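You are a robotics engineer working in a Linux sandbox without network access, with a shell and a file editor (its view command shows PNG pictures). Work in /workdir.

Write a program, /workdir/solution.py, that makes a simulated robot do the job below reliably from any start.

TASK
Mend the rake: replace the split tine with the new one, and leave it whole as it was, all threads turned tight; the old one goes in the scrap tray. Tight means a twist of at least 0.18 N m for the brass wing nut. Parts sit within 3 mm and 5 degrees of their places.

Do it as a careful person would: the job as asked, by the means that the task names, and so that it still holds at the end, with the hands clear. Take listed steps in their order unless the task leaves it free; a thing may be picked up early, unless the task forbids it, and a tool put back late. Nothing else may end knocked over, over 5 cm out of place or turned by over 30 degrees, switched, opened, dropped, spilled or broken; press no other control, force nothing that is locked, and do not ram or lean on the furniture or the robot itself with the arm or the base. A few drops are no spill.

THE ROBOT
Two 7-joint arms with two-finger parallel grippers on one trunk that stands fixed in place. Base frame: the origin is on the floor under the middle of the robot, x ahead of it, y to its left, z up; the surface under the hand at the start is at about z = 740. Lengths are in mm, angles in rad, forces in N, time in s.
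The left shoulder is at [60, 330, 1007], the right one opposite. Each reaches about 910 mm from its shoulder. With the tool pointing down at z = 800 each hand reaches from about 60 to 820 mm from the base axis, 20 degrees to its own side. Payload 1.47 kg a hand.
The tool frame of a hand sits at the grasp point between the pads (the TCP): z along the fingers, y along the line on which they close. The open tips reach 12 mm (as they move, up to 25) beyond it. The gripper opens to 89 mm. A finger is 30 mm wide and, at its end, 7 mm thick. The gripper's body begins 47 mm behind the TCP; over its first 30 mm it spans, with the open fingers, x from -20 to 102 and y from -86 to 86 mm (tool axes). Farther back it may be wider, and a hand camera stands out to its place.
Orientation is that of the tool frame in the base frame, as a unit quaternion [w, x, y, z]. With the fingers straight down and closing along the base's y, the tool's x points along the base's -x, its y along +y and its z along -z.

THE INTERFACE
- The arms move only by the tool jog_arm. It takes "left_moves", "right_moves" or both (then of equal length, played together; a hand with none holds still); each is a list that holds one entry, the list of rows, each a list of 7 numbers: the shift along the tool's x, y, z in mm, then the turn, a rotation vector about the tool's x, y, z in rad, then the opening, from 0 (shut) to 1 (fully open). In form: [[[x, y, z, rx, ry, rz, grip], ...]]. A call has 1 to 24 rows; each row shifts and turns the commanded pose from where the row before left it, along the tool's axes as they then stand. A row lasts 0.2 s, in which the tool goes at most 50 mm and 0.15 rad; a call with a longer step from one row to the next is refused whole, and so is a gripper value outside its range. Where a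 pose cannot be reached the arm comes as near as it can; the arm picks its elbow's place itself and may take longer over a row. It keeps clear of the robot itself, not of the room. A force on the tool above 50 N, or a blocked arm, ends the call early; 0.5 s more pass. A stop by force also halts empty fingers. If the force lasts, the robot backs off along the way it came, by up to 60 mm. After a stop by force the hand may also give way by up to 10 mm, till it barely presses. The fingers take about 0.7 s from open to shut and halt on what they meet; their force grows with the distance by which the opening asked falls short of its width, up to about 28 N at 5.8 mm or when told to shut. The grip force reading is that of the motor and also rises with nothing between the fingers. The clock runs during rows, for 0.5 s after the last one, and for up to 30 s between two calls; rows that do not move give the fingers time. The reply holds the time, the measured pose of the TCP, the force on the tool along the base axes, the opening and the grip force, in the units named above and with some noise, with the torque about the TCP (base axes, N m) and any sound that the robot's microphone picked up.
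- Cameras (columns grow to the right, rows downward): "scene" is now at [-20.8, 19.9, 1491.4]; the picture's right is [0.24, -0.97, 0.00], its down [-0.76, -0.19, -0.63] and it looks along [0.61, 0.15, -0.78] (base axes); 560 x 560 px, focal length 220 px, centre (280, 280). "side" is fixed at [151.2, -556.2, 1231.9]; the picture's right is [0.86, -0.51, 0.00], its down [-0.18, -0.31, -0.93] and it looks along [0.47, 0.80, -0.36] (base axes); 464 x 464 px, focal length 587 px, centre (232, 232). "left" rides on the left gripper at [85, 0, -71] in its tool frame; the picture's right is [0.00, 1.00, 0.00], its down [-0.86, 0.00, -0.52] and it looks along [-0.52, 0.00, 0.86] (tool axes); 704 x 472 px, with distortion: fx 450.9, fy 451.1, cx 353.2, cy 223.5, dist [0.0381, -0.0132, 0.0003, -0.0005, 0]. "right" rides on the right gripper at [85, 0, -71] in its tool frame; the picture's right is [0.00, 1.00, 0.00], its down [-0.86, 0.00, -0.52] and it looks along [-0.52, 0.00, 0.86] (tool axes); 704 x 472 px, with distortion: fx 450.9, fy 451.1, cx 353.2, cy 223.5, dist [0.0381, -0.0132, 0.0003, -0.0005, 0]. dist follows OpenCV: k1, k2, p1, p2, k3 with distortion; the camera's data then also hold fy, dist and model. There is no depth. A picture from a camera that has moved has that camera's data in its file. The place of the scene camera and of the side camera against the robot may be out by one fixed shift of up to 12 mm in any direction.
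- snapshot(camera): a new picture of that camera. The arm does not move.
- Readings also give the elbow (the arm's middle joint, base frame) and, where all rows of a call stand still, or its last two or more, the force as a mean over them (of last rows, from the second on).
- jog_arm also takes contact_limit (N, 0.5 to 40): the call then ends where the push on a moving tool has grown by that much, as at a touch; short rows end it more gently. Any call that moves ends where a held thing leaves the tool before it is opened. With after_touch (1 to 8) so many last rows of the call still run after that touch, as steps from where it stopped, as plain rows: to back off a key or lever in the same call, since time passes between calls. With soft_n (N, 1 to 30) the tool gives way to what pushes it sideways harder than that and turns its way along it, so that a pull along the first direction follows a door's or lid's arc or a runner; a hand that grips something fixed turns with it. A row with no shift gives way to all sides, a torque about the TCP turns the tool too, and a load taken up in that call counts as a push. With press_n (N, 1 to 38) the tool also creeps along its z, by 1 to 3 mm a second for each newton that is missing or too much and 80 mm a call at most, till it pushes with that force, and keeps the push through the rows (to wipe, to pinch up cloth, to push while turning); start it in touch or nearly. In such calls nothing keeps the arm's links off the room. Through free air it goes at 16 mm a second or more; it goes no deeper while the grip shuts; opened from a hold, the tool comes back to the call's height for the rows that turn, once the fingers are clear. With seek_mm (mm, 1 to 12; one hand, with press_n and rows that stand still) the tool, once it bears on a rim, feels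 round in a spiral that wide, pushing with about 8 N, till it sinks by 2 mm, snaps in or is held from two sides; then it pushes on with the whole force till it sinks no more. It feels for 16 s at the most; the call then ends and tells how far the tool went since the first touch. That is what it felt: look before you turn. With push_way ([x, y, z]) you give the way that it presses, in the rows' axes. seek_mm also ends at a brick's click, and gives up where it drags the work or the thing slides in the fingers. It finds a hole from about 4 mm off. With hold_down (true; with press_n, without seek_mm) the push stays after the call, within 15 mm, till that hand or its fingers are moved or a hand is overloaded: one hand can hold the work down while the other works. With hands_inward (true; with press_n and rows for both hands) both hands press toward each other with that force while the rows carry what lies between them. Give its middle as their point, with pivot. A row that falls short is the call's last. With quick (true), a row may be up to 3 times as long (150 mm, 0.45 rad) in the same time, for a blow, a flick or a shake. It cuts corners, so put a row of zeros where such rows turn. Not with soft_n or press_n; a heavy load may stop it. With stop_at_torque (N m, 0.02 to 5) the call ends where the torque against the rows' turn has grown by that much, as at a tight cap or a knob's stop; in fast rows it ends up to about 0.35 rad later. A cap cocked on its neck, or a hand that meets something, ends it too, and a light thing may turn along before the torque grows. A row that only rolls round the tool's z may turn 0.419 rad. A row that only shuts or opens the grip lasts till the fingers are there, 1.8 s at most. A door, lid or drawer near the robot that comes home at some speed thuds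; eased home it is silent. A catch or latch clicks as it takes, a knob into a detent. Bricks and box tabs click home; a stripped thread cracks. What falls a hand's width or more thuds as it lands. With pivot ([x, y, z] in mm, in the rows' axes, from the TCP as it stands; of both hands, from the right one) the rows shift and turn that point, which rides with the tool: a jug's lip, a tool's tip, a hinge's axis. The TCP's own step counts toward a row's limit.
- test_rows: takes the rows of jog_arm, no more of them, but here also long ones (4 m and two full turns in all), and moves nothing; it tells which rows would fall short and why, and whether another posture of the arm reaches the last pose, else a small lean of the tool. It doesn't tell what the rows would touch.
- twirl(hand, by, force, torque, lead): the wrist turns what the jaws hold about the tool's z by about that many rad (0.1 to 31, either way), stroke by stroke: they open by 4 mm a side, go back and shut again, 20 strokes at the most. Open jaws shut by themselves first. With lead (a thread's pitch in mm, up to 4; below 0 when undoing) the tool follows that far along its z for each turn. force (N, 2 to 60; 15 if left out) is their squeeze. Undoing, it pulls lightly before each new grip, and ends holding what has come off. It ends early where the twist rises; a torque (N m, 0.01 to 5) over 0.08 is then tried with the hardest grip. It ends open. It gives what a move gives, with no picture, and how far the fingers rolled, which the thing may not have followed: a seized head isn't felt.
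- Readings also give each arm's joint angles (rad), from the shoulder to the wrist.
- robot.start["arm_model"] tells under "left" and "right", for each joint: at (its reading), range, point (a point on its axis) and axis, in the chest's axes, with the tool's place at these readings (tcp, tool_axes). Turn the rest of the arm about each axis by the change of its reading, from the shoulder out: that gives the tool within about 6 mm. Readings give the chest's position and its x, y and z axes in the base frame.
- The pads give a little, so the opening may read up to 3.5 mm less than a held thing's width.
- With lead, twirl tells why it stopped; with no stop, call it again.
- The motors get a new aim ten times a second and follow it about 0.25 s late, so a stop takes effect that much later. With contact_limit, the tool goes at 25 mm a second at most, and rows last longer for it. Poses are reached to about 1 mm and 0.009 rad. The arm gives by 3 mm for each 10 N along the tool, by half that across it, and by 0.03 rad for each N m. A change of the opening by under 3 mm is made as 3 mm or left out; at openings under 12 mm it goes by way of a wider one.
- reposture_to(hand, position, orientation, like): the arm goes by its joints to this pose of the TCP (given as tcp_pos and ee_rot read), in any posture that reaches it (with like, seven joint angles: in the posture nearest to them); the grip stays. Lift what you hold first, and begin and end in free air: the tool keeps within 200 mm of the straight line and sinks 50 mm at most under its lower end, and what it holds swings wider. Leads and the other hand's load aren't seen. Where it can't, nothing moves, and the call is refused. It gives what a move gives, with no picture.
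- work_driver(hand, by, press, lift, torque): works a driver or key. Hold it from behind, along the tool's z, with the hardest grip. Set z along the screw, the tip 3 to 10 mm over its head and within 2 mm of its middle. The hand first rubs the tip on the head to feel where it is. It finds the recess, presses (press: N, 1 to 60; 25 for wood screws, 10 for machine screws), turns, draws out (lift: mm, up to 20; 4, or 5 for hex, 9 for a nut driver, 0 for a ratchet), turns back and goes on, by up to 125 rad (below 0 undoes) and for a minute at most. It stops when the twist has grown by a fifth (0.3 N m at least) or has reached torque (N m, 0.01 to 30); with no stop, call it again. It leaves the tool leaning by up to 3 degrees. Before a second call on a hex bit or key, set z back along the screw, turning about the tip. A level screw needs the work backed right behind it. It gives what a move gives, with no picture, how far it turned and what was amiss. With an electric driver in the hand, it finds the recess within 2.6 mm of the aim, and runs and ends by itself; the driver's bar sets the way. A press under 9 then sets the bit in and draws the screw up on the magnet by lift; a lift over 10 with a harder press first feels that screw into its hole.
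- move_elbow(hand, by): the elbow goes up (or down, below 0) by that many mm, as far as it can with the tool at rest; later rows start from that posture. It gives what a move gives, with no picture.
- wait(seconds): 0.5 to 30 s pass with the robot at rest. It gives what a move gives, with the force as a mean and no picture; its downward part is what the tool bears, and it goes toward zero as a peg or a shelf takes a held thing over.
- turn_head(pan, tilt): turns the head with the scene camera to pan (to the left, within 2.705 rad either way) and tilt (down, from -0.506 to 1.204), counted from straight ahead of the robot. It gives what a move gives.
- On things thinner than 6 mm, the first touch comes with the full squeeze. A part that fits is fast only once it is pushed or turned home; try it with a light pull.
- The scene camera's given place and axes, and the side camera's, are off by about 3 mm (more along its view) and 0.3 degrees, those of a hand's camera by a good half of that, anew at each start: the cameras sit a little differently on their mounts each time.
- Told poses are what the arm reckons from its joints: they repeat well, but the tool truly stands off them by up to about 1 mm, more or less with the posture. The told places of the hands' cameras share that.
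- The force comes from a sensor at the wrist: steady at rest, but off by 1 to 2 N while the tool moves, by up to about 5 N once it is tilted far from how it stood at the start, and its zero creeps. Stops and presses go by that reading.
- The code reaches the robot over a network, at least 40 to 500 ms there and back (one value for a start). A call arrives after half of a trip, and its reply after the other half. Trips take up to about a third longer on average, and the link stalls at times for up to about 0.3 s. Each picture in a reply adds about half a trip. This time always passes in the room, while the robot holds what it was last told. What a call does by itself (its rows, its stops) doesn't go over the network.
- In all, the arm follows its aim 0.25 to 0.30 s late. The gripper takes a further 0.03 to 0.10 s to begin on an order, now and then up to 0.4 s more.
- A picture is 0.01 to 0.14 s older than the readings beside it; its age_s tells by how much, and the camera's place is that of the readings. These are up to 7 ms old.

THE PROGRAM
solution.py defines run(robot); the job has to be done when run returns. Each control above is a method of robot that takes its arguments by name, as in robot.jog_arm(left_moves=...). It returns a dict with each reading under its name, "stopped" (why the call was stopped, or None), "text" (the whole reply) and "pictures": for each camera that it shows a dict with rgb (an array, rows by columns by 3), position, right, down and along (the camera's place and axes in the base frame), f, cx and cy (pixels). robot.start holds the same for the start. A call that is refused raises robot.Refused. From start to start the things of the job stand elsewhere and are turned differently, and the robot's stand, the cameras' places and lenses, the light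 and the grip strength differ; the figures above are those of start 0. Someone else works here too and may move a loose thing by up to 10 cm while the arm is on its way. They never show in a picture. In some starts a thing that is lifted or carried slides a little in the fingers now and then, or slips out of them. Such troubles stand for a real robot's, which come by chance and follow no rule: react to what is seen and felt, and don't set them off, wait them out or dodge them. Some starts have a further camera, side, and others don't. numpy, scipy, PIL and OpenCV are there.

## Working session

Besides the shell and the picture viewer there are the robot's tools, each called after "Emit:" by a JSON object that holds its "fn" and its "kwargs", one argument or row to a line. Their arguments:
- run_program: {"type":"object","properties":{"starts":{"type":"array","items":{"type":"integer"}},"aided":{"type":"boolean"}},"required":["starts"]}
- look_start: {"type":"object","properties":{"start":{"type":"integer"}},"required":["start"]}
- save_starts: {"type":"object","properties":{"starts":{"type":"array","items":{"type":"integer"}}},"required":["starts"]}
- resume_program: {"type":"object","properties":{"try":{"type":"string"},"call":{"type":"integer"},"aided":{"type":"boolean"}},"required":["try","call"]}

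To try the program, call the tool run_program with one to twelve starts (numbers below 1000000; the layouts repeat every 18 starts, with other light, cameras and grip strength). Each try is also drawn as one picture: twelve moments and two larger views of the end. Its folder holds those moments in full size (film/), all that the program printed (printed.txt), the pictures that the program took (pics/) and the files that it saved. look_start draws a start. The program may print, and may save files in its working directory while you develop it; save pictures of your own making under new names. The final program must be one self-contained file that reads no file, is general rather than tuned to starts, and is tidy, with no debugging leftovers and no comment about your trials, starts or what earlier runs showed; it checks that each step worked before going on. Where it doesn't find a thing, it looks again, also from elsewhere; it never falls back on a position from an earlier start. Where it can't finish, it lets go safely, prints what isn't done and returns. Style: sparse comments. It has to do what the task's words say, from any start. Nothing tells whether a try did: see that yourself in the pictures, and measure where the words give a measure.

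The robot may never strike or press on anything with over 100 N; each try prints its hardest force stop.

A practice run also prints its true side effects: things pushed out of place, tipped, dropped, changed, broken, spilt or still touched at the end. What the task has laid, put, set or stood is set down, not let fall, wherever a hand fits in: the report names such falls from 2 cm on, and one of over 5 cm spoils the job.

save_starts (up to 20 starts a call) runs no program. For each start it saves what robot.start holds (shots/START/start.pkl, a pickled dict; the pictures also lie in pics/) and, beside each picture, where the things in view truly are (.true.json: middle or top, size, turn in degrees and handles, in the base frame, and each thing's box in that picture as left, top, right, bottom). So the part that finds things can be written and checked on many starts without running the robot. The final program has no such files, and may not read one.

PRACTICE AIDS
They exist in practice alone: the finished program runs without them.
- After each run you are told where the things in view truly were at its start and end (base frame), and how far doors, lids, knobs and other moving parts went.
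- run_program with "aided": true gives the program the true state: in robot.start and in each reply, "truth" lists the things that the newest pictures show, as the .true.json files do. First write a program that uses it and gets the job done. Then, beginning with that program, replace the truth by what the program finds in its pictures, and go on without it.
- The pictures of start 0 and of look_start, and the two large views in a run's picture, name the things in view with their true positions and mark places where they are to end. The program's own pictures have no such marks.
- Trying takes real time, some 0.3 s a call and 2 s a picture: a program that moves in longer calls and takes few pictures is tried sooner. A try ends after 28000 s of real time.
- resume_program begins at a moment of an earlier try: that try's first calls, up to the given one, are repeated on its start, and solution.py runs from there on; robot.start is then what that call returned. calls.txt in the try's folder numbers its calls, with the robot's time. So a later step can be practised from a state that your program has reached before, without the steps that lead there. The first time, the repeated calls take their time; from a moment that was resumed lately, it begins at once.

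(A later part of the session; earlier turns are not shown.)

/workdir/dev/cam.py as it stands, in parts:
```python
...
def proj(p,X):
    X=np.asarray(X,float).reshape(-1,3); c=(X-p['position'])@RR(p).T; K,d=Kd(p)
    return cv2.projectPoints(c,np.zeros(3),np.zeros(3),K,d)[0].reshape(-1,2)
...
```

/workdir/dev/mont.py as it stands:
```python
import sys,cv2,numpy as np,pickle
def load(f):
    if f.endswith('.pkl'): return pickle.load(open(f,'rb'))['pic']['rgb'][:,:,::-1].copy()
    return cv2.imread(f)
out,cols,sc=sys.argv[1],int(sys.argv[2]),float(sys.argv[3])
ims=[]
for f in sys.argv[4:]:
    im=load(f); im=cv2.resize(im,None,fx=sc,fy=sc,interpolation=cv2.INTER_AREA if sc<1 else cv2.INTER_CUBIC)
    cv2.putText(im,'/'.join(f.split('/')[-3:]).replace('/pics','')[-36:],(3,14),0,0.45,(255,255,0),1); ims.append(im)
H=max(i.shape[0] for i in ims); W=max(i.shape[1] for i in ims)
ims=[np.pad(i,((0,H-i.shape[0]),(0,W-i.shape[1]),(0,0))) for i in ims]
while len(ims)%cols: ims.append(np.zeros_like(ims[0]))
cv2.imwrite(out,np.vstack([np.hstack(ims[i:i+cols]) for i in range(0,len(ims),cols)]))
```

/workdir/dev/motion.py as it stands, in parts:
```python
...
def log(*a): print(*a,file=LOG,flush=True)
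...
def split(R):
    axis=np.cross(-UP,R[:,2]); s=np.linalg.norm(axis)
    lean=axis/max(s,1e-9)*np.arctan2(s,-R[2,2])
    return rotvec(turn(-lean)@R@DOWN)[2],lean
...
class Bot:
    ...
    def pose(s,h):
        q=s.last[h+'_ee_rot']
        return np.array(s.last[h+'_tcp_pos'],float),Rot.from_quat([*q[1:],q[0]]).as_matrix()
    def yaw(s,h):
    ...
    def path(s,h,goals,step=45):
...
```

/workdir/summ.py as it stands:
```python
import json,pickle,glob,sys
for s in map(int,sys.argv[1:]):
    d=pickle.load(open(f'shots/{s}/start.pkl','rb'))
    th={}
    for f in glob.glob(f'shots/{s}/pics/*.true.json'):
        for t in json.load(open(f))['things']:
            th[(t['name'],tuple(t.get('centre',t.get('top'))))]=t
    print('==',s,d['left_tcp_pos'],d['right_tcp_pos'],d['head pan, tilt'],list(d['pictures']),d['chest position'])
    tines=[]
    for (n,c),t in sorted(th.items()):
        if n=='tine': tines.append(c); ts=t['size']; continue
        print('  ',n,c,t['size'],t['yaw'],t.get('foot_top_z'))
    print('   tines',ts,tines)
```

```bash
cd /workdir; ls runs/006_start0 | head -100; python3 summ.py 0 2; python3 dev/mont.py /tmp/m.png 3 0.8 runs/006_start0/*nut270_left.pkl runs/006_start0/*nut90_left.pkl runs/006_start0/*nutlow_left.pkl runs/006_start0/*nutup_left.pkl runs/006_start0/*nutheld_left.pkl $(ls runs/006_start0/*nutparked_left.pkl | head -1) runs/006_start0/*_stud_left.pkl runs/006_start0/*keeperabove* runs/006_start0/*keeperup*
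```

```text
002_nut270_left.pkl
003_nut270_right.pkl
005_nut90_left.pkl
006_nut90_right.pkl
008_nutlow_left.pkl
009_nutlow_right.pkl
023_nutup_left.pkl
024_nutup_right.pkl
026_nutheld_left.pkl
027_nutheld_right.pkl
032_nutparked_left.pkl
033_nutparked_right.pkl
035_stud_left.pkl
036_stud_right.pkl
038_keeperabove_left.pkl
040_keeperopen_left.pkl
042_keeperref_left.pkl
044_keeperup_left.pkl
046_keeperheld_left.pkl
050_keeperparked_left.pkl
053_heads_left.pkl
055_headlow_left.pkl
057_oldgrip_left.pkl
061_oldup_left.pkl
063_tray_left.pkl
065_tray2_left.pkl
070_oldlaid_left.pkl
073_trayafter_left.pkl
075_new_right.pkl
077_newlow_right.pkl
079_newgrip_right.pkl
082_newup_right.pkl
084_hole_right.pkl
086_newin_right.pkl
089_headsafter_right.pkl
091_barestud_left.pkl
092_barestud_right.pkl
094_keeperparked_left.pkl
097_keeperheld_left.pkl
099_keeperover_left.pkl
101_keeperdown_left.pkl
105_nutparked_left.pkl
106_nutparked_right.pkl
110_nutover_left.pkl
111_nutover_right.pkl
113_nutdown_left.pkl
115_nutdown_right.pkl
150_final_left.pkl
179_final_right.pkl
calls.txt
film
film.png
log.txt
pics
printed.txt
solution.py
== 0 [414.9, 205.3, 1076.4] [384.8, -73.7, 1073.0] [0.241, 0.89] ['scene', 'right', 'left', 'side'] [-0.0, -0.2, 1007.0]
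   brass wing nut (570.0, -32.0, 884.0) [35.0, 17.0, 21.0] -90.0 [874.0, 895.0]
   brass wing nut (570.0, 192.0, 884.0) [35.0, 17.0, 21.0] -90.0 [874.0, 895.0]
   keeper strip (570.0, 80.0, 868.0) [256.0, 22.0, 12.0] -90.0 [862.0, 874.0]
   olive rake (684.0, 80.0, 853.0) [290.0, 264.0, 63.0] -90.0 [822.0, 885.0]
   rake scrap (664.0, 287.0, 744.0) [134.0, 104.0] -64.0 None
   scrap tray (664.0, 287.0, 752.0) [140.0, 110.0, 25.0] -64.0 [740.0, 765.0]
   split tine (570.0, 52.0, 812.0) [16.0, 16.0, 100.0] -90.0 [762.0, 862.0]
   tines [16.0, 16.0, 100.0] [(570.0, -170.0, 798.0), (570.0, -4.0, 812.0), (570.0, 24.0, 812.0), (570.0, 80.0, 812.0), (570.0, 108.0, 812.0), (570.0, 136.0, 812.0), (570.0, 164.0, 812.0)]
== 2 [363.8, 145.2, 1141.4] [342.4, -189.8, 1173.5] [-0.058, 0.744] ['scene', 'right', 'left', 'side'] [0.1, -0.1, 1006.9]
   brass wing nut (670.0, -182.0, 884.0) [35.0, 17.0, 21.0] -90.0 [874.0, 895.0]
   brass wing nut (670.0, 42.0, 884.0) [35.0, 17.0, 21.0] -90.0 [874.0, 895.0]
   keeper strip (670.0, -70.0, 868.0) [256.0, 22.0, 12.0] -90.0 [862.0, 874.0]
   rake scrap (771.0, 180.0, 744.0) [134.0, 104.0] -107.0 None
   split tine (670.0, -98.0, 812.0) [16.0, 16.0, 100.0] -90.0 [762.0, 862.0]
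   tines [16.0, 16.0, 100.0] [(670.0, -320.0, 798.0), (670.0, -154.0, 812.0), (670.0, -126.0, 812.0), (670.0, -70.0, 812.0), (670.0, -42.0, 812.0), (670.0, -14.0, 812.0), (670.0, 14.0, 812.0)]
```

View /tmp/m.png

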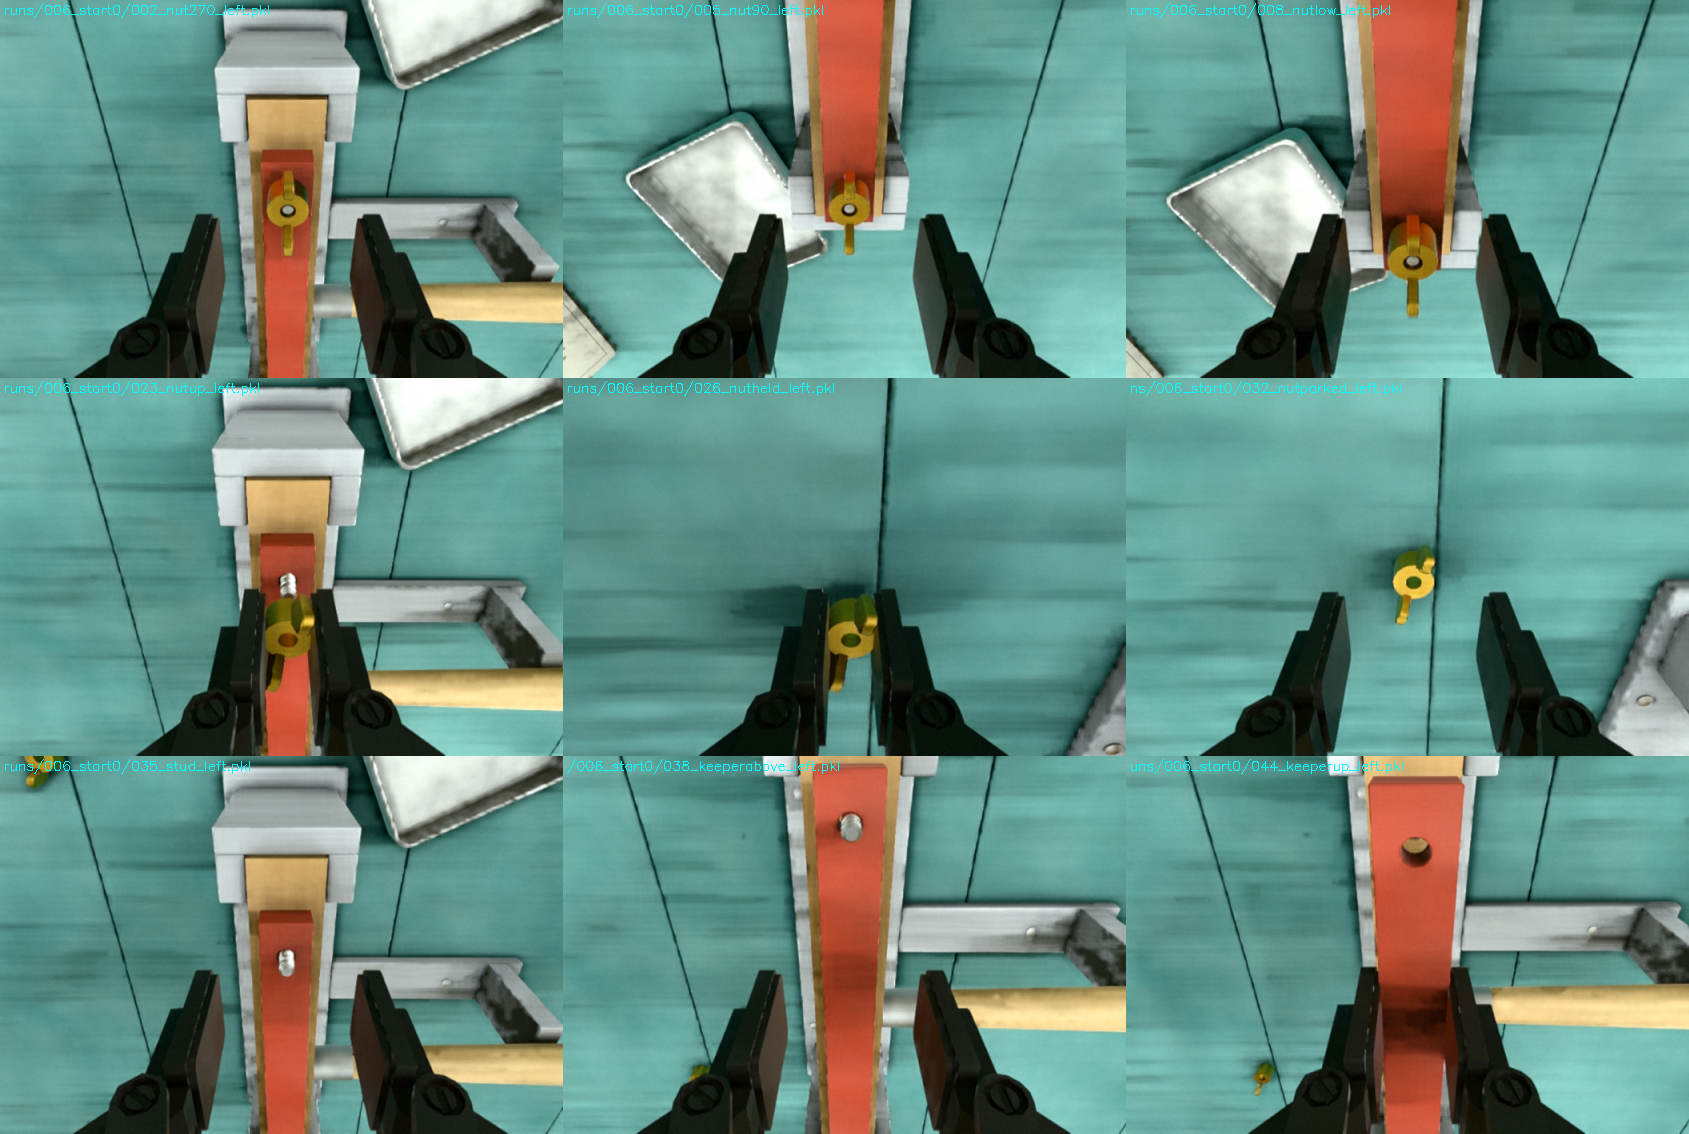

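```bash
cd /workdir; R=runs/006_start0; python3 dev/mont.py /tmp/m.png 3 0.8 $R/050* $R/053* $R/055* $R/061* $R/063* $R/065* $R/070* $R/075* $R/077* $R/082* $R/084* $R/089*
```

```text
(no output)
```

View /tmp/m.png

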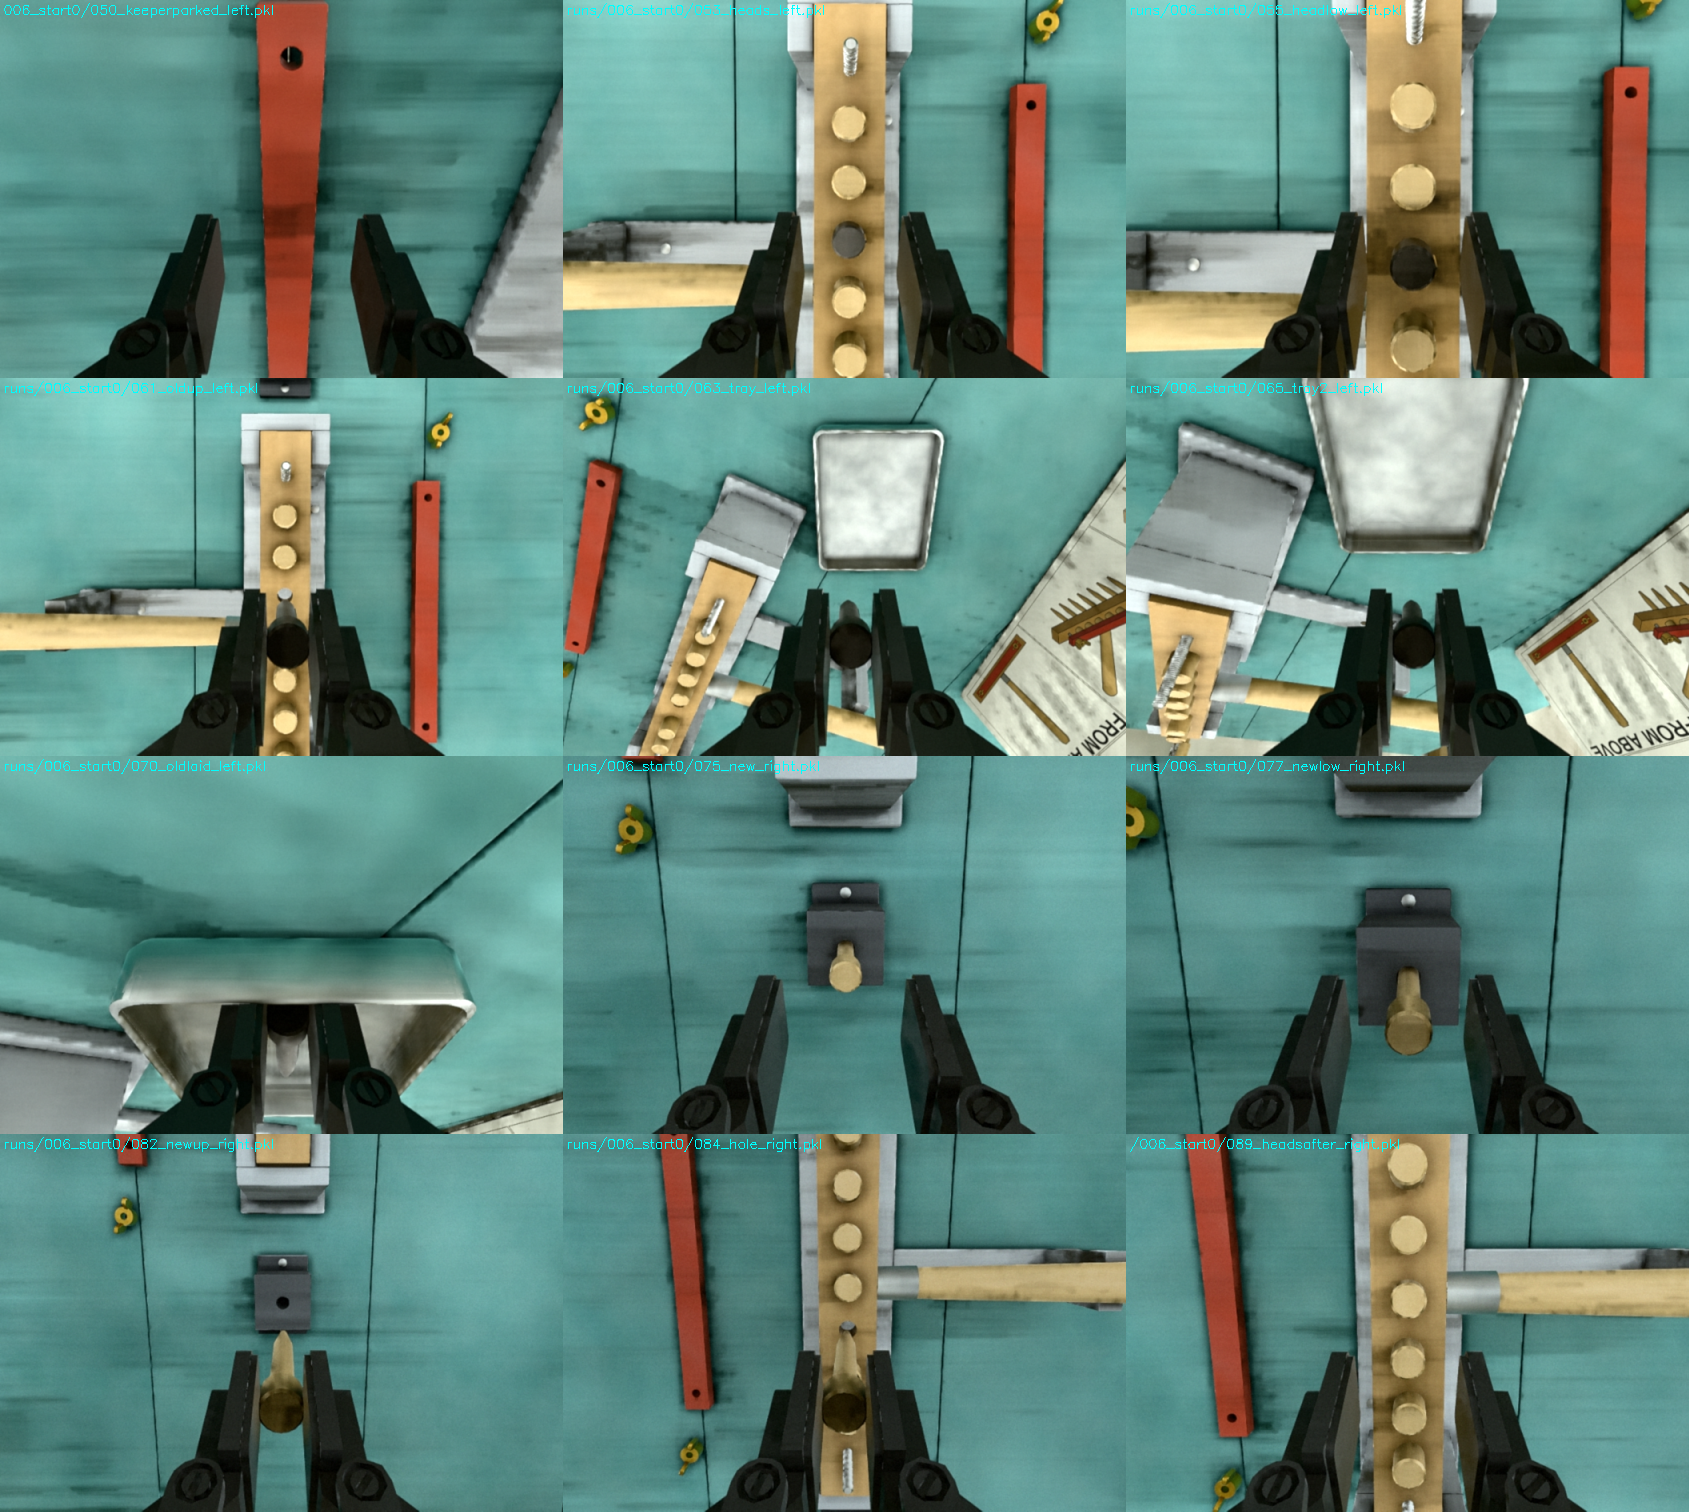

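```bash
cd /workdir; cat > /tmp/crop.py <<'E'
import sys,pickle,cv2,numpy as np,glob
out,cols,x0,y0,x1,y1,sc=sys.argv[1],*map(int,sys.argv[2:8])
ims=[]
for f in sys.argv[8:]:
    im=pickle.load(open(f,'rb'))['pic']['rgb'][y0:y1,x0:x1,::-1]
    im=cv2.resize(im,None,fx=sc,fy=sc,interpolation=cv2.INTER_CUBIC)
    cv2.putText(im,f[5:].replace('start','')[:28],(3,12),0,0.4,(255,255,0),1); ims.append(im)
while len(ims)%cols: ims.append(np.zeros_like(ims[0]))
cv2.imwrite(out,np.vstack([np.hstack(ims[i:i+cols]) for i in range(0,len(ims),cols)]))
E
cp /tmp/crop.py dev/crop.py
ls runs/005_start1/*.pkl
python3 dev/crop.py /tmp/m.png 7 315 195 400 335 3 runs/006_start*/*nut270_*.pkl runs/005_start{1,7,16}/n1*.pkl runs/006_start*/*_stud_*left.pkl runs/006_start{2,5,12}/*barestud_right.pkl
```

```text
runs/005_start1/n0left.pkl
runs/005_start1/n0right.pkl
runs/005_start1/n1left.pkl
runs/005_start1/n1right.pkl
```

View /tmp/m.png

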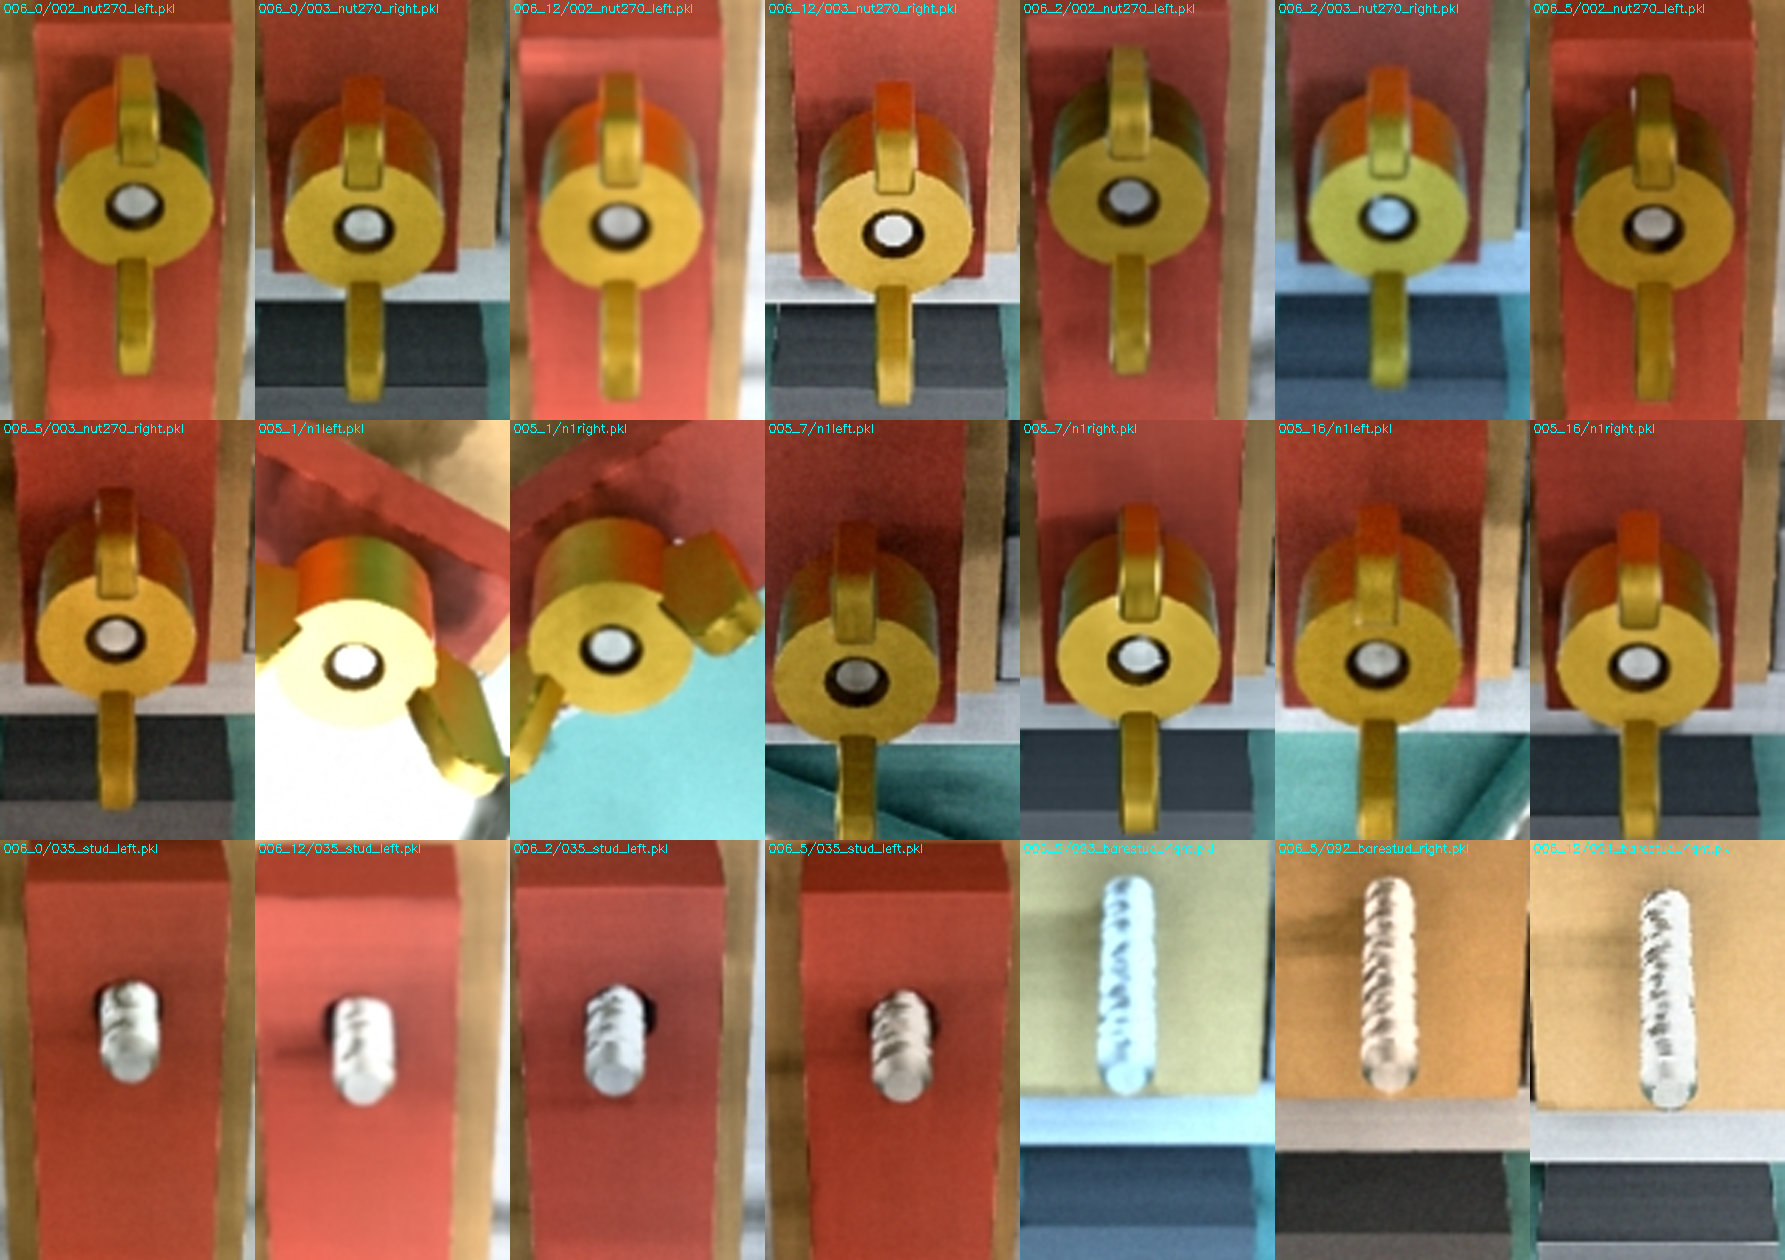

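```bash
cd /workdir; cat > /tmp/col.py <<'E'
import sys; sys.path.insert(0,'dev')
from cam import *
import glob
rows=[]
for s in list(range(18))+list(range(100,120)):
    d=pickle.load(open(f'shots/{s}/start.pkl','rb'))
    th={}
    for f in glob.glob(f'shots/{s}/pics/*.true.json'):
        for t in json.load(open(f))['things']: th[t['name']]=t
    c=np.array(th['keeper strip']['centre']); c[2]=0
    for cam in ('left','right','scene'):
        p=d['pictures'][cam]; im=p['rgb'].astype(float)
        def col(X):
            uv=proj(p,X).round().astype(int); ok=(uv[:,0]>2)&(uv[:,0]<im.shape[1]-2)&(uv[:,1]>2)&(uv[:,1]<im.shape[0]-2)
            if ok.sum()<3: return np.full(3,np.nan)
            v=np.median(im[uv[ok,1],uv[ok,0]],0)+4; return np.array([np.log(v[0]/v[1]),np.log(v[2]/v[1]),v[1]])
        L=np.log(im+4); u=L[...,0]-L[...,1]; v=L[...,2]-L[...,1]
        m=(u<-0.2)&(im[...,1]>60)&(im.max(2)<250)
        tb=np.array([np.median(u[m]),np.median(v[m]),np.median(im[...,1][m]),m.mean()])
        k=col([c+[0,y,874] for y in range(-90,91,10)]); w=col([c+[x,0,845+x*0.15] for x in range(60,200,10)]); st=col([c+[x,y,842] for x in(-10,0,10) for y in (-150,150)])
        rows.append([s,('left','right','scene').index(cam),*tb,*(k-[*tb[:2],0]),*(w-[*tb[:2],0]),*(st-[*tb[:2],0])])
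rows=np.array(rows); np.set_printoptions(linewidth=200,precision=2)
print(rows[:24])
for q in (0,2,10,50,90,98,100): print(q,np.nanpercentile(rows[rows[:,1]<2][:,2:],q,axis=0))
E
python3 /tmp/col.py
```

```text
[[  0.     0.    -0.46  -0.05 163.     0.65   1.29  -0.26  86.     0.13  -0.06 179.     0.42   0.05 197.5 ]
 [  0.     1.    -0.5   -0.03 138.     0.71   1.19  -0.15  84.     0.51  -0.22 194.     0.42   0.05 173.5 ]
 [  0.     2.    -0.57  -0.15  96.     0.13   1.51  -0.4   62.     0.8   -0.27 148.     0.51  -0.14  97.5 ]
 [  1.     0.    -0.46  -0.01 229.     0.49   1.1   -0.19 136.    -0.01   0.   254.5    0.46   0.01 259.  ]
 [  1.     1.    -0.48   0.01 189.     0.73   1.05  -0.09 129.    -0.19  -0.05  42.     0.4    0.04 229.  ]
 [  1.     2.    -0.66   0.    95.     0.14   1.08  -0.07  79.     0.76  -0.31 140.5    0.63  -0.08 117.  ]
 [  2.     0.    -0.48   0.02 167.     0.73   0.27  -0.    48.     0.13  -0.03 162.     0.47  -0.05 170.  ]
 [  2.     1.    -0.67   0.13 187.     0.81   1.16  -0.11 120.     0.56  -0.24 248.5    0.4    0.04 129.  ]
 [  2.     2.    -0.6    0.   113.     0.14   1.87  -0.73  27.     0.74  -0.32 141.5    0.57   0.03 121.  ]
 [  3.     0.    -0.45   0.04 186.     0.67   1.19  -0.17 101.     0.55  -0.27 211.     0.49  -0.1  181.  ]
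 [  3.     1.    -0.29  -0.06 191.     0.73   1.01  -0.09 126.     0.39  -0.2  234.5    0.41  -0.04 228.5 ]
 [  3.     2.    -0.64   0.04 100.     0.18   1.48  -0.22  54.     0.74  -0.31 153.     0.63  -0.01 133.  ]
 [  4.     0.    -0.38  -0.05 194.     0.7    1.18  -0.17 108.     0.52  -0.29 219.     0.42  -0.01 218.5 ]
 [  4.     1.    -0.39  -0.03 180.     0.73   1.06  -0.12 123.     0.41  -0.06 194.5    0.4    0.03 223.  ]
 [  4.     2.    -0.56  -0.04 106.     0.12   1.41  -0.24  63.     0.68  -0.29 155.5    0.52   0.03 140.5 ]
 [  5.     0.    -0.38  -0.07 148.     0.75   1.34  -0.26  72.     0.38  -0.21 162.     0.41   0.04 169.5 ]
 [  5.     1.    -0.34  -0.11 148.     0.76   1.12  -0.13  89.     0.52  -0.16 201.     0.44   0.04 166.5 ]
 [  5.     2.    -0.7   -0.08  83.     0.11   1.68  -0.42  41.     0.81  -0.22 146.     0.67  -0.38  84.  ]
 [  6.     0.    -0.38  -0.07 179.     0.72   1.18  -0.18  99.     0.12  -0.03 186.5    0.39   0.03 194.  ]
 [  6.     1.    -0.44  -0.01 184.     0.76   1.03  -0.1  119.     0.2   -0.08 215.     0.41   0.04 222.  ]
 [  6.     2.    -0.58  -0.01 120.     0.18   1.31  -0.16  75.     0.66  -0.3  162.     0.49   0.04 148.5 ]
 [  7.     0.    -0.47   0.   148.     0.75   1.32  -0.23  72.     0.59  -0.22 166.     0.45  -0.1  167.5 ]
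 [  7.     1.    -0.51   0.01 153.     0.79   1.16  -0.13  93.     0.56  -0.2  207.     0.42   0.04 102.5 ]
 [  7.     2.    -0.68  -0.01  97.     0.13   1.58  -0.35  50.     0.81  -0.33 138.5    0.53   0.04  75.  ]]
0 [ -0.67  -0.11 138.     0.49   0.19  -0.29  39.    -0.55  -0.31  28.     0.38  -0.12 102.5 ]
2 [ -0.52  -0.09 142.5    0.58   0.24  -0.27  44.44  -0.44  -0.3   29.96   0.38  -0.11 117.38]
10 [ -0.49  -0.07 148.     0.67   1.05  -0.23  72.     0.02  -0.27  39.     0.4   -0.08 163.9 ]
50 [ -0.45  -0.01 166.     0.73   1.16  -0.13  99.     0.43  -0.16 197.5    0.42   0.03 197.5 ]
90 [ -0.39   0.04 192.     0.76   1.27  -0.09 119.6    0.56  -0.01 228.     0.47   0.05 223.3 ]
98 [ -0.32   0.06 204.     0.8    1.33  -0.01 128.04   0.59   0.03 245.86   0.49   0.05 245.88]
100 [ -0.26   0.13 229.     0.81   1.34   0.03 136.     0.59   0.04 254.5    0.52   0.05 259.  ]
```

```bash
mkdir -p /workdir/src; cd /workdir; cat > src/10_base.py <<'E'
"""Mend the rake: wing nuts off, keeper off, split tine to the tray, new tine in, keeper on, nuts tight."""
import cv2
import numpy as np
from scipy.spatial.transform import Rotation

HANDS = ('left', 'right')
SIDE = {'left': 1, 'right': -1}
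X, Y, UP = np.eye(3)
LEVEL = np.zeros(3)
PI = np.pi
rad = np.radians
norm = np.linalg.norm

# Heights above the floor and sizes of the parts, in mm.
BENCH = 740.0
BEAM_TOP = BENCH + 107.5
HEAD_TOP = BENCH + 122.0
KEEPER_TOP = BENCH + 134.0
STUD_TOP = BENCH + 146.0
SPARE_TOP = BENCH + 108.0
TRAY_FLOOR = BENCH + 4.0
TRAY_RIM = BENCH + 25.0
STUD_SPAN, TINE_PITCH, TINES = 112.0, 28.0, 7
KEEPER = np.array([256.0, 22.0, 12.0])
TRAY = np.array([140.0, 110.0])
HUB_RADIUS, HUB_HEIGHT = 8.3, 12.5
WING = np.array([(8.3, 3.0), (15.3, 5.3), (17.5, 18.0), (17.0, 20.3), (15.5, 21.0), (12.5, 20.3), (7.5, 12.5)])
HEAD_RADIUS, HEAD_HEIGHT, TINE_LENGTH = 8.0, 14.5, 100.0


class Trouble(Exception):
    """A step failed and cannot be put right."""


def turn(vector):
    return cv2.Rodrigues(np.asarray(vector, float))[0]


def rotvec(matrix):
    return Rotation.from_matrix(matrix).as_rotvec()


def heading(angle):
    return np.array([np.cos(angle), np.sin(angle), 0.0])


def bearing(vector):
    return np.arctan2(vector[1], vector[0])


def unit(vector):
    return vector / norm(vector)


def at(point, height):
    return np.array([point[0], point[1], height], float)


def near(angle, reference, period=2 * PI):
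    return angle + period * np.round((reference - angle) / period)

E
cat > src/20_view.py <<'E'

# ---------------------------------------------------------------- pictures

class View:
    """A picture with its camera model; colours are balanced on the blue-green bench."""

    def __init__(self, picture, mount_error=LEVEL):
        self.axes = np.array([picture['right'], picture['down'], picture['along']], float)
        self.eye = np.array(picture['position'], float) + mount_error @ self.axes
        self.focal = np.array([picture['f'], picture.get('fy', picture['f'])], float)
        self.centre = np.array([picture['cx'], picture['cy']], float)
        self.dist = np.array(picture.get('dist', np.zeros(5)), float)
        self.image = cv2.GaussianBlur(picture['rgb'].astype(np.float32), (0, 0), 0.7)
        self.size = np.array(self.image.shape[1::-1])
        red, green, blue = np.log(self.image + 4).transpose(2, 0, 1)
        warm, cool, light = red - green, blue - green, self.image[..., 1]
        bench = (warm < -0.2) & (light > 60) & (self.image.max(2) < 250)
        if bench.mean() > 0.02:
            warm, cool = warm - np.median(warm[bench]) - 0.43, cool - np.median(cool[bench]) - 0.03
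            light = light / np.median(light[bench])
        else:
            light = light / np.median(light)
        self.light = light
        self.bench = (warm < -0.22) & (cool > -0.25) & (light > 0.3)
        self.red = (warm > 0.42) & (warm + cool > 0.15) & (light > 0.1)
        self.yellow = (cool < -0.17) & (cool < -0.75 * warm) & (cool < -0.17 + 0.5 * warm) & (light > 0.15)
        self.brass = self.yellow & (cool < -0.5) & (cool < -0.35 - 1.5 * warm)
        self.grey = (abs(warm) < 0.17) & (abs(cool) < 0.17) & (light > 0.3)
        self.dark = light < 0.3

    def project(self, points):
        seen = (np.asarray(points, float) - self.eye) @ self.axes.T
        flat = np.clip(seen[..., :2] / np.maximum(seen[..., 2:], 1e-3), -1.4, 1.4)
        k1, k2, p1, p2, k3 = self.dist
        x, y = flat[..., 0], flat[..., 1]
        r2 = x * x + y * y
        gain = 1 + r2 * (k1 + r2 * (k2 + r2 * k3))
        bent = [x * gain + 2 * p1 * x * y + p2 * (r2 + 2 * x * x), y * gain + p1 * (r2 + 2 * y * y) + 2 * p2 * x * y]
        return np.stack(bent, -1) * self.focal + self.centre

    def lift(self, pixels, height):
        """Where the rays through the pixels meet a level plane."""
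        flat = ((np.asarray(pixels, float) - self.centre) / self.focal).reshape(-1, 1, 2)
        flat = cv2.undistortPoints(flat, np.eye(3), self.dist).reshape(-1, 2)
        rays = np.c_[flat, np.ones(len(flat))] @ self.axes
        return self.eye + rays * ((height - self.eye[2]) / np.minimum(rays[:, 2:], -0.05))

    def inside(self, pixels, margin=2):
        return np.all((pixels > margin) & (pixels < self.size - 1 - margin), axis=-1)

    def sample(self, layer, pixels):
        grid = np.asarray(pixels, np.float32).reshape(-1, pixels.shape[-2], 2)
        values = cv2.remap(np.asarray(layer, np.float32), grid, None, cv2.INTER_LINEAR, borderMode=cv2.BORDER_REPLICATE)
        return values.reshape(pixels.shape[:-1] + layer.shape[2:])

    def share(self, layer, points):
        """Mean of a layer over those of the points that are in the picture."""
        pixels = self.project(points)
        seen = self.inside(pixels)
        return float(self.sample(layer, pixels)[seen].mean()) if seen.any() else 0.0

    def blobs(self, mask, height, least=12):
        """Connected patches of a mask, laid on a level plane."""
        count, labels, stats, _ = cv2.connectedComponentsWithStats(mask.astype(np.uint8))
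        for index in np.flatnonzero(stats[:, cv2.CC_STAT_AREA] >= least):
            if index:
                pixels = np.argwhere(labels == index)[:, ::-1]
                yield Blob(self.lift(pixels[::1 + len(pixels) // 4000], height), self.inside(pixels).all())


class Blob:
    def __init__(self, points, whole):
        self.points, self.whole = points, whole
        middle, sides, angle = cv2.minAreaRect(points[:, :2].astype(np.float32))
        self.middle = at(middle, points[0, 2])
        self.length, self.width = max(sides), min(sides)
        self.yaw = rad(angle) + (PI / 2 if sides[1] > sides[0] else 0)


# An outline is an array of short segments, n x 2 x 3.

def chain(points):
    points = np.asarray(points, float)
    return np.stack([points[:-1], points[1:]], 1)


def line(start, end, count):
    return chain(np.linspace(start, end, count + 1))


def ring(radius, height, start=0.0, end=2 * PI, count=32):
    angles = np.linspace(start, end, count + 1)
    return chain(np.c_[radius * np.cos(angles), radius * np.sin(angles), np.full(count + 1, height)])


def placed(points, pose):
    return points @ pose[1].T + pose[0]


def crossings(view, outline):
    ends = view.project(outline)
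    along = ends[:, 1] - ends[:, 0]
    return ends.mean(1), along[:, ::-1] * [1, -1] / (norm(along, axis=1, keepdims=True) + 1e-9)


def contrast(view, pixels, across):
    ahead, behind = view.sample(view.image, pixels + across), view.sample(view.image, pixels - across)
    return norm(ahead - behind, axis=-1) / ((ahead + behind).mean(-1) / 2 + 40) * view.inside(pixels)


def slide_to_edges(view, outline, reach):
    """The level shift, within reach, that lays an outline best on the picture's edges."""
    middle = outline.mean((0, 1))
    pixels, normals = crossings(view, outline)
    origin = view.project(middle)
    span = int(reach * view.focal[0] / norm(middle - view.eye)) + 1
    shifts = np.mgrid[-span:span + 1, -span:span + 1].reshape(2, -1).T[:, None]
    score = np.minimum(contrast(view, pixels + shifts, 1.2 * normals), 0.5).mean(1)
    return view.lift(origin + shifts[score.argmax()], middle[2])[0] - middle


def fit_edges(view, model, guess, spread, reaches=(4, 3, 2, 1.5, 1.5)):
    """Refines the numbers of model(numbers) -> outline; returns them and the share of the outline found."""
    guess, spread = np.array(guess, float), np.array(spread, float)
    numbers = guess.copy()
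    for reach in reaches:
        pixels, normals = crossings(view, model(numbers))
        steps = np.arange(-reach - 0.5, reach + 0.6, 0.25)
        edge = contrast(view, pixels[:, None] + steps[:, None] * normals[:, None], 0.7 * normals[:, None])
        peaks = (edge[:, 1:-1] >= edge[:, :-2]) & (edge[:, 1:-1] > edge[:, 2:])
        ranked = peaks * edge[:, 1:-1] * np.exp(-(steps[1:-1] / reach) ** 2)
        offset = steps[1:-1][ranked.argmax(1)]
        strength = np.clip(ranked.max(1) / 0.12, 0, 1) ** 2
        slopes = np.stack([((crossings(view, model(numbers + nudge))[0] - pixels) * normals).sum(1) / 0.01
                           for nudge in np.diag(0.01 * spread)], 1)
        change = np.zeros(len(numbers))
        for _ in range(4):
            weight = strength / (1 + ((offset - slopes @ change) / (0.35 * reach)) ** 2) ** 2
            change = np.linalg.solve(slopes.T * weight @ slopes + np.eye(len(numbers)),
                                     slopes.T * weight @ offset + (guess - numbers) / spread)
        numbers = numbers + change * spread
    found = (strength > 0.25) & (abs(offset - slopes @ change) < 1.0)
    return numbers, found.sum() / max(view.inside(pixels).sum(), len(pixels) / 2)

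E
cat > dev/vt.py <<'E'
import glob,pickle,sys,json,time
for f in sorted(glob.glob('/workdir/src/[123]*.py')): exec(compile(open(f).read(),f,'exec'))
np.set_printoptions(precision=2,suppress=True,linewidth=200)
def load(f): return pickle.load(open(f,'rb'))
def one(pat,i=0): return load(sorted(glob.glob(pat))[i])
def toolpose(d,h):
    q=d['rep'][h+'_ee_rot']; return np.array(d['rep'][h+'_tcp_pos'],float),Rotation.from_quat([*q[1:],q[0]]).as_matrix()
def truth(d,name): return [t for t in d['rep'].get('truth',[]) if t['name']==name]
def draw(view,outline,text='',half=None,sc=3,size=300):
    px=view.project(outline); c=px.reshape(-1,2); c=c[view.inside(c)]
    if len(c)==0: c=np.array([[352,236.]])
    m=(c.min(0)+c.max(0))/2
    if half is None: half=max((c.max(0)-c.min(0)).max()/2+8,20)
    sc=size/(2*half); M=np.array([[sc,0,size/2-m[0]*sc],[0,sc,size/2-m[1]*sc]])
    im=cv2.warpAffine(view.image[:,:,::-1],M,(size,size),flags=cv2.INTER_CUBIC).clip(0,255).astype(np.uint8)
    for a in px.mean(1):
        q=(a@M[:,:2].T+M[:,2]); cv2.circle(im,tuple((q*16).astype(int)),16,(255,0,255),-1,cv2.LINE_AA,4)
    for i,t in enumerate(text.split('\n')): cv2.putText(im,t,(2,12+13*i),0,0.4,(255,255,255),2); cv2.putText(im,t,(2,12+13*i),0,0.4,(0,0,0),1)
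    return im
def sheet(ims,cols,out='/tmp/m.png'):
    ims=list(ims)
    while len(ims)%cols: ims.append(np.zeros_like(ims[0]))
    cv2.imwrite(out,np.vstack([np.hstack(ims[i:i+cols]) for i in range(0,len(ims),cols)]))
def classes(v):
    im=np.full(v.image.shape,(80,0,80),np.uint8)
    for m,c in ((v.bench,(120,120,0)),(v.grey,(200,200,200)),(v.dark,(0,0,0)),(v.yellow,(90,150,200)),(v.brass,(0,255,255)),(v.red,(0,0,255))): im[m]=c
    return im
E
cat > /tmp/t.py <<'E'
exec(open('dev/vt.py').read())
ims=[]
for p in ['006_start2/*nut270_right','006_start5/*nut270_right','005_start1/n1left','006_start2/*newup*','006_start5/*oldup*','006_start12/*tray_left','006_start12/*nutheld_right','006_start2/*keeperup*']:
    v=View(one('runs/'+p+'.pkl')['pic']); ims+=[cv2.resize(i,None,fx=.62,fy=.62,interpolation=cv2.INTER_AREA) for i in (v.image[:,:,::-1].astype(np.uint8),classes(v))]
sheet(ims,4)
E
python3 /tmp/t.py
```

```text
(no output)
```

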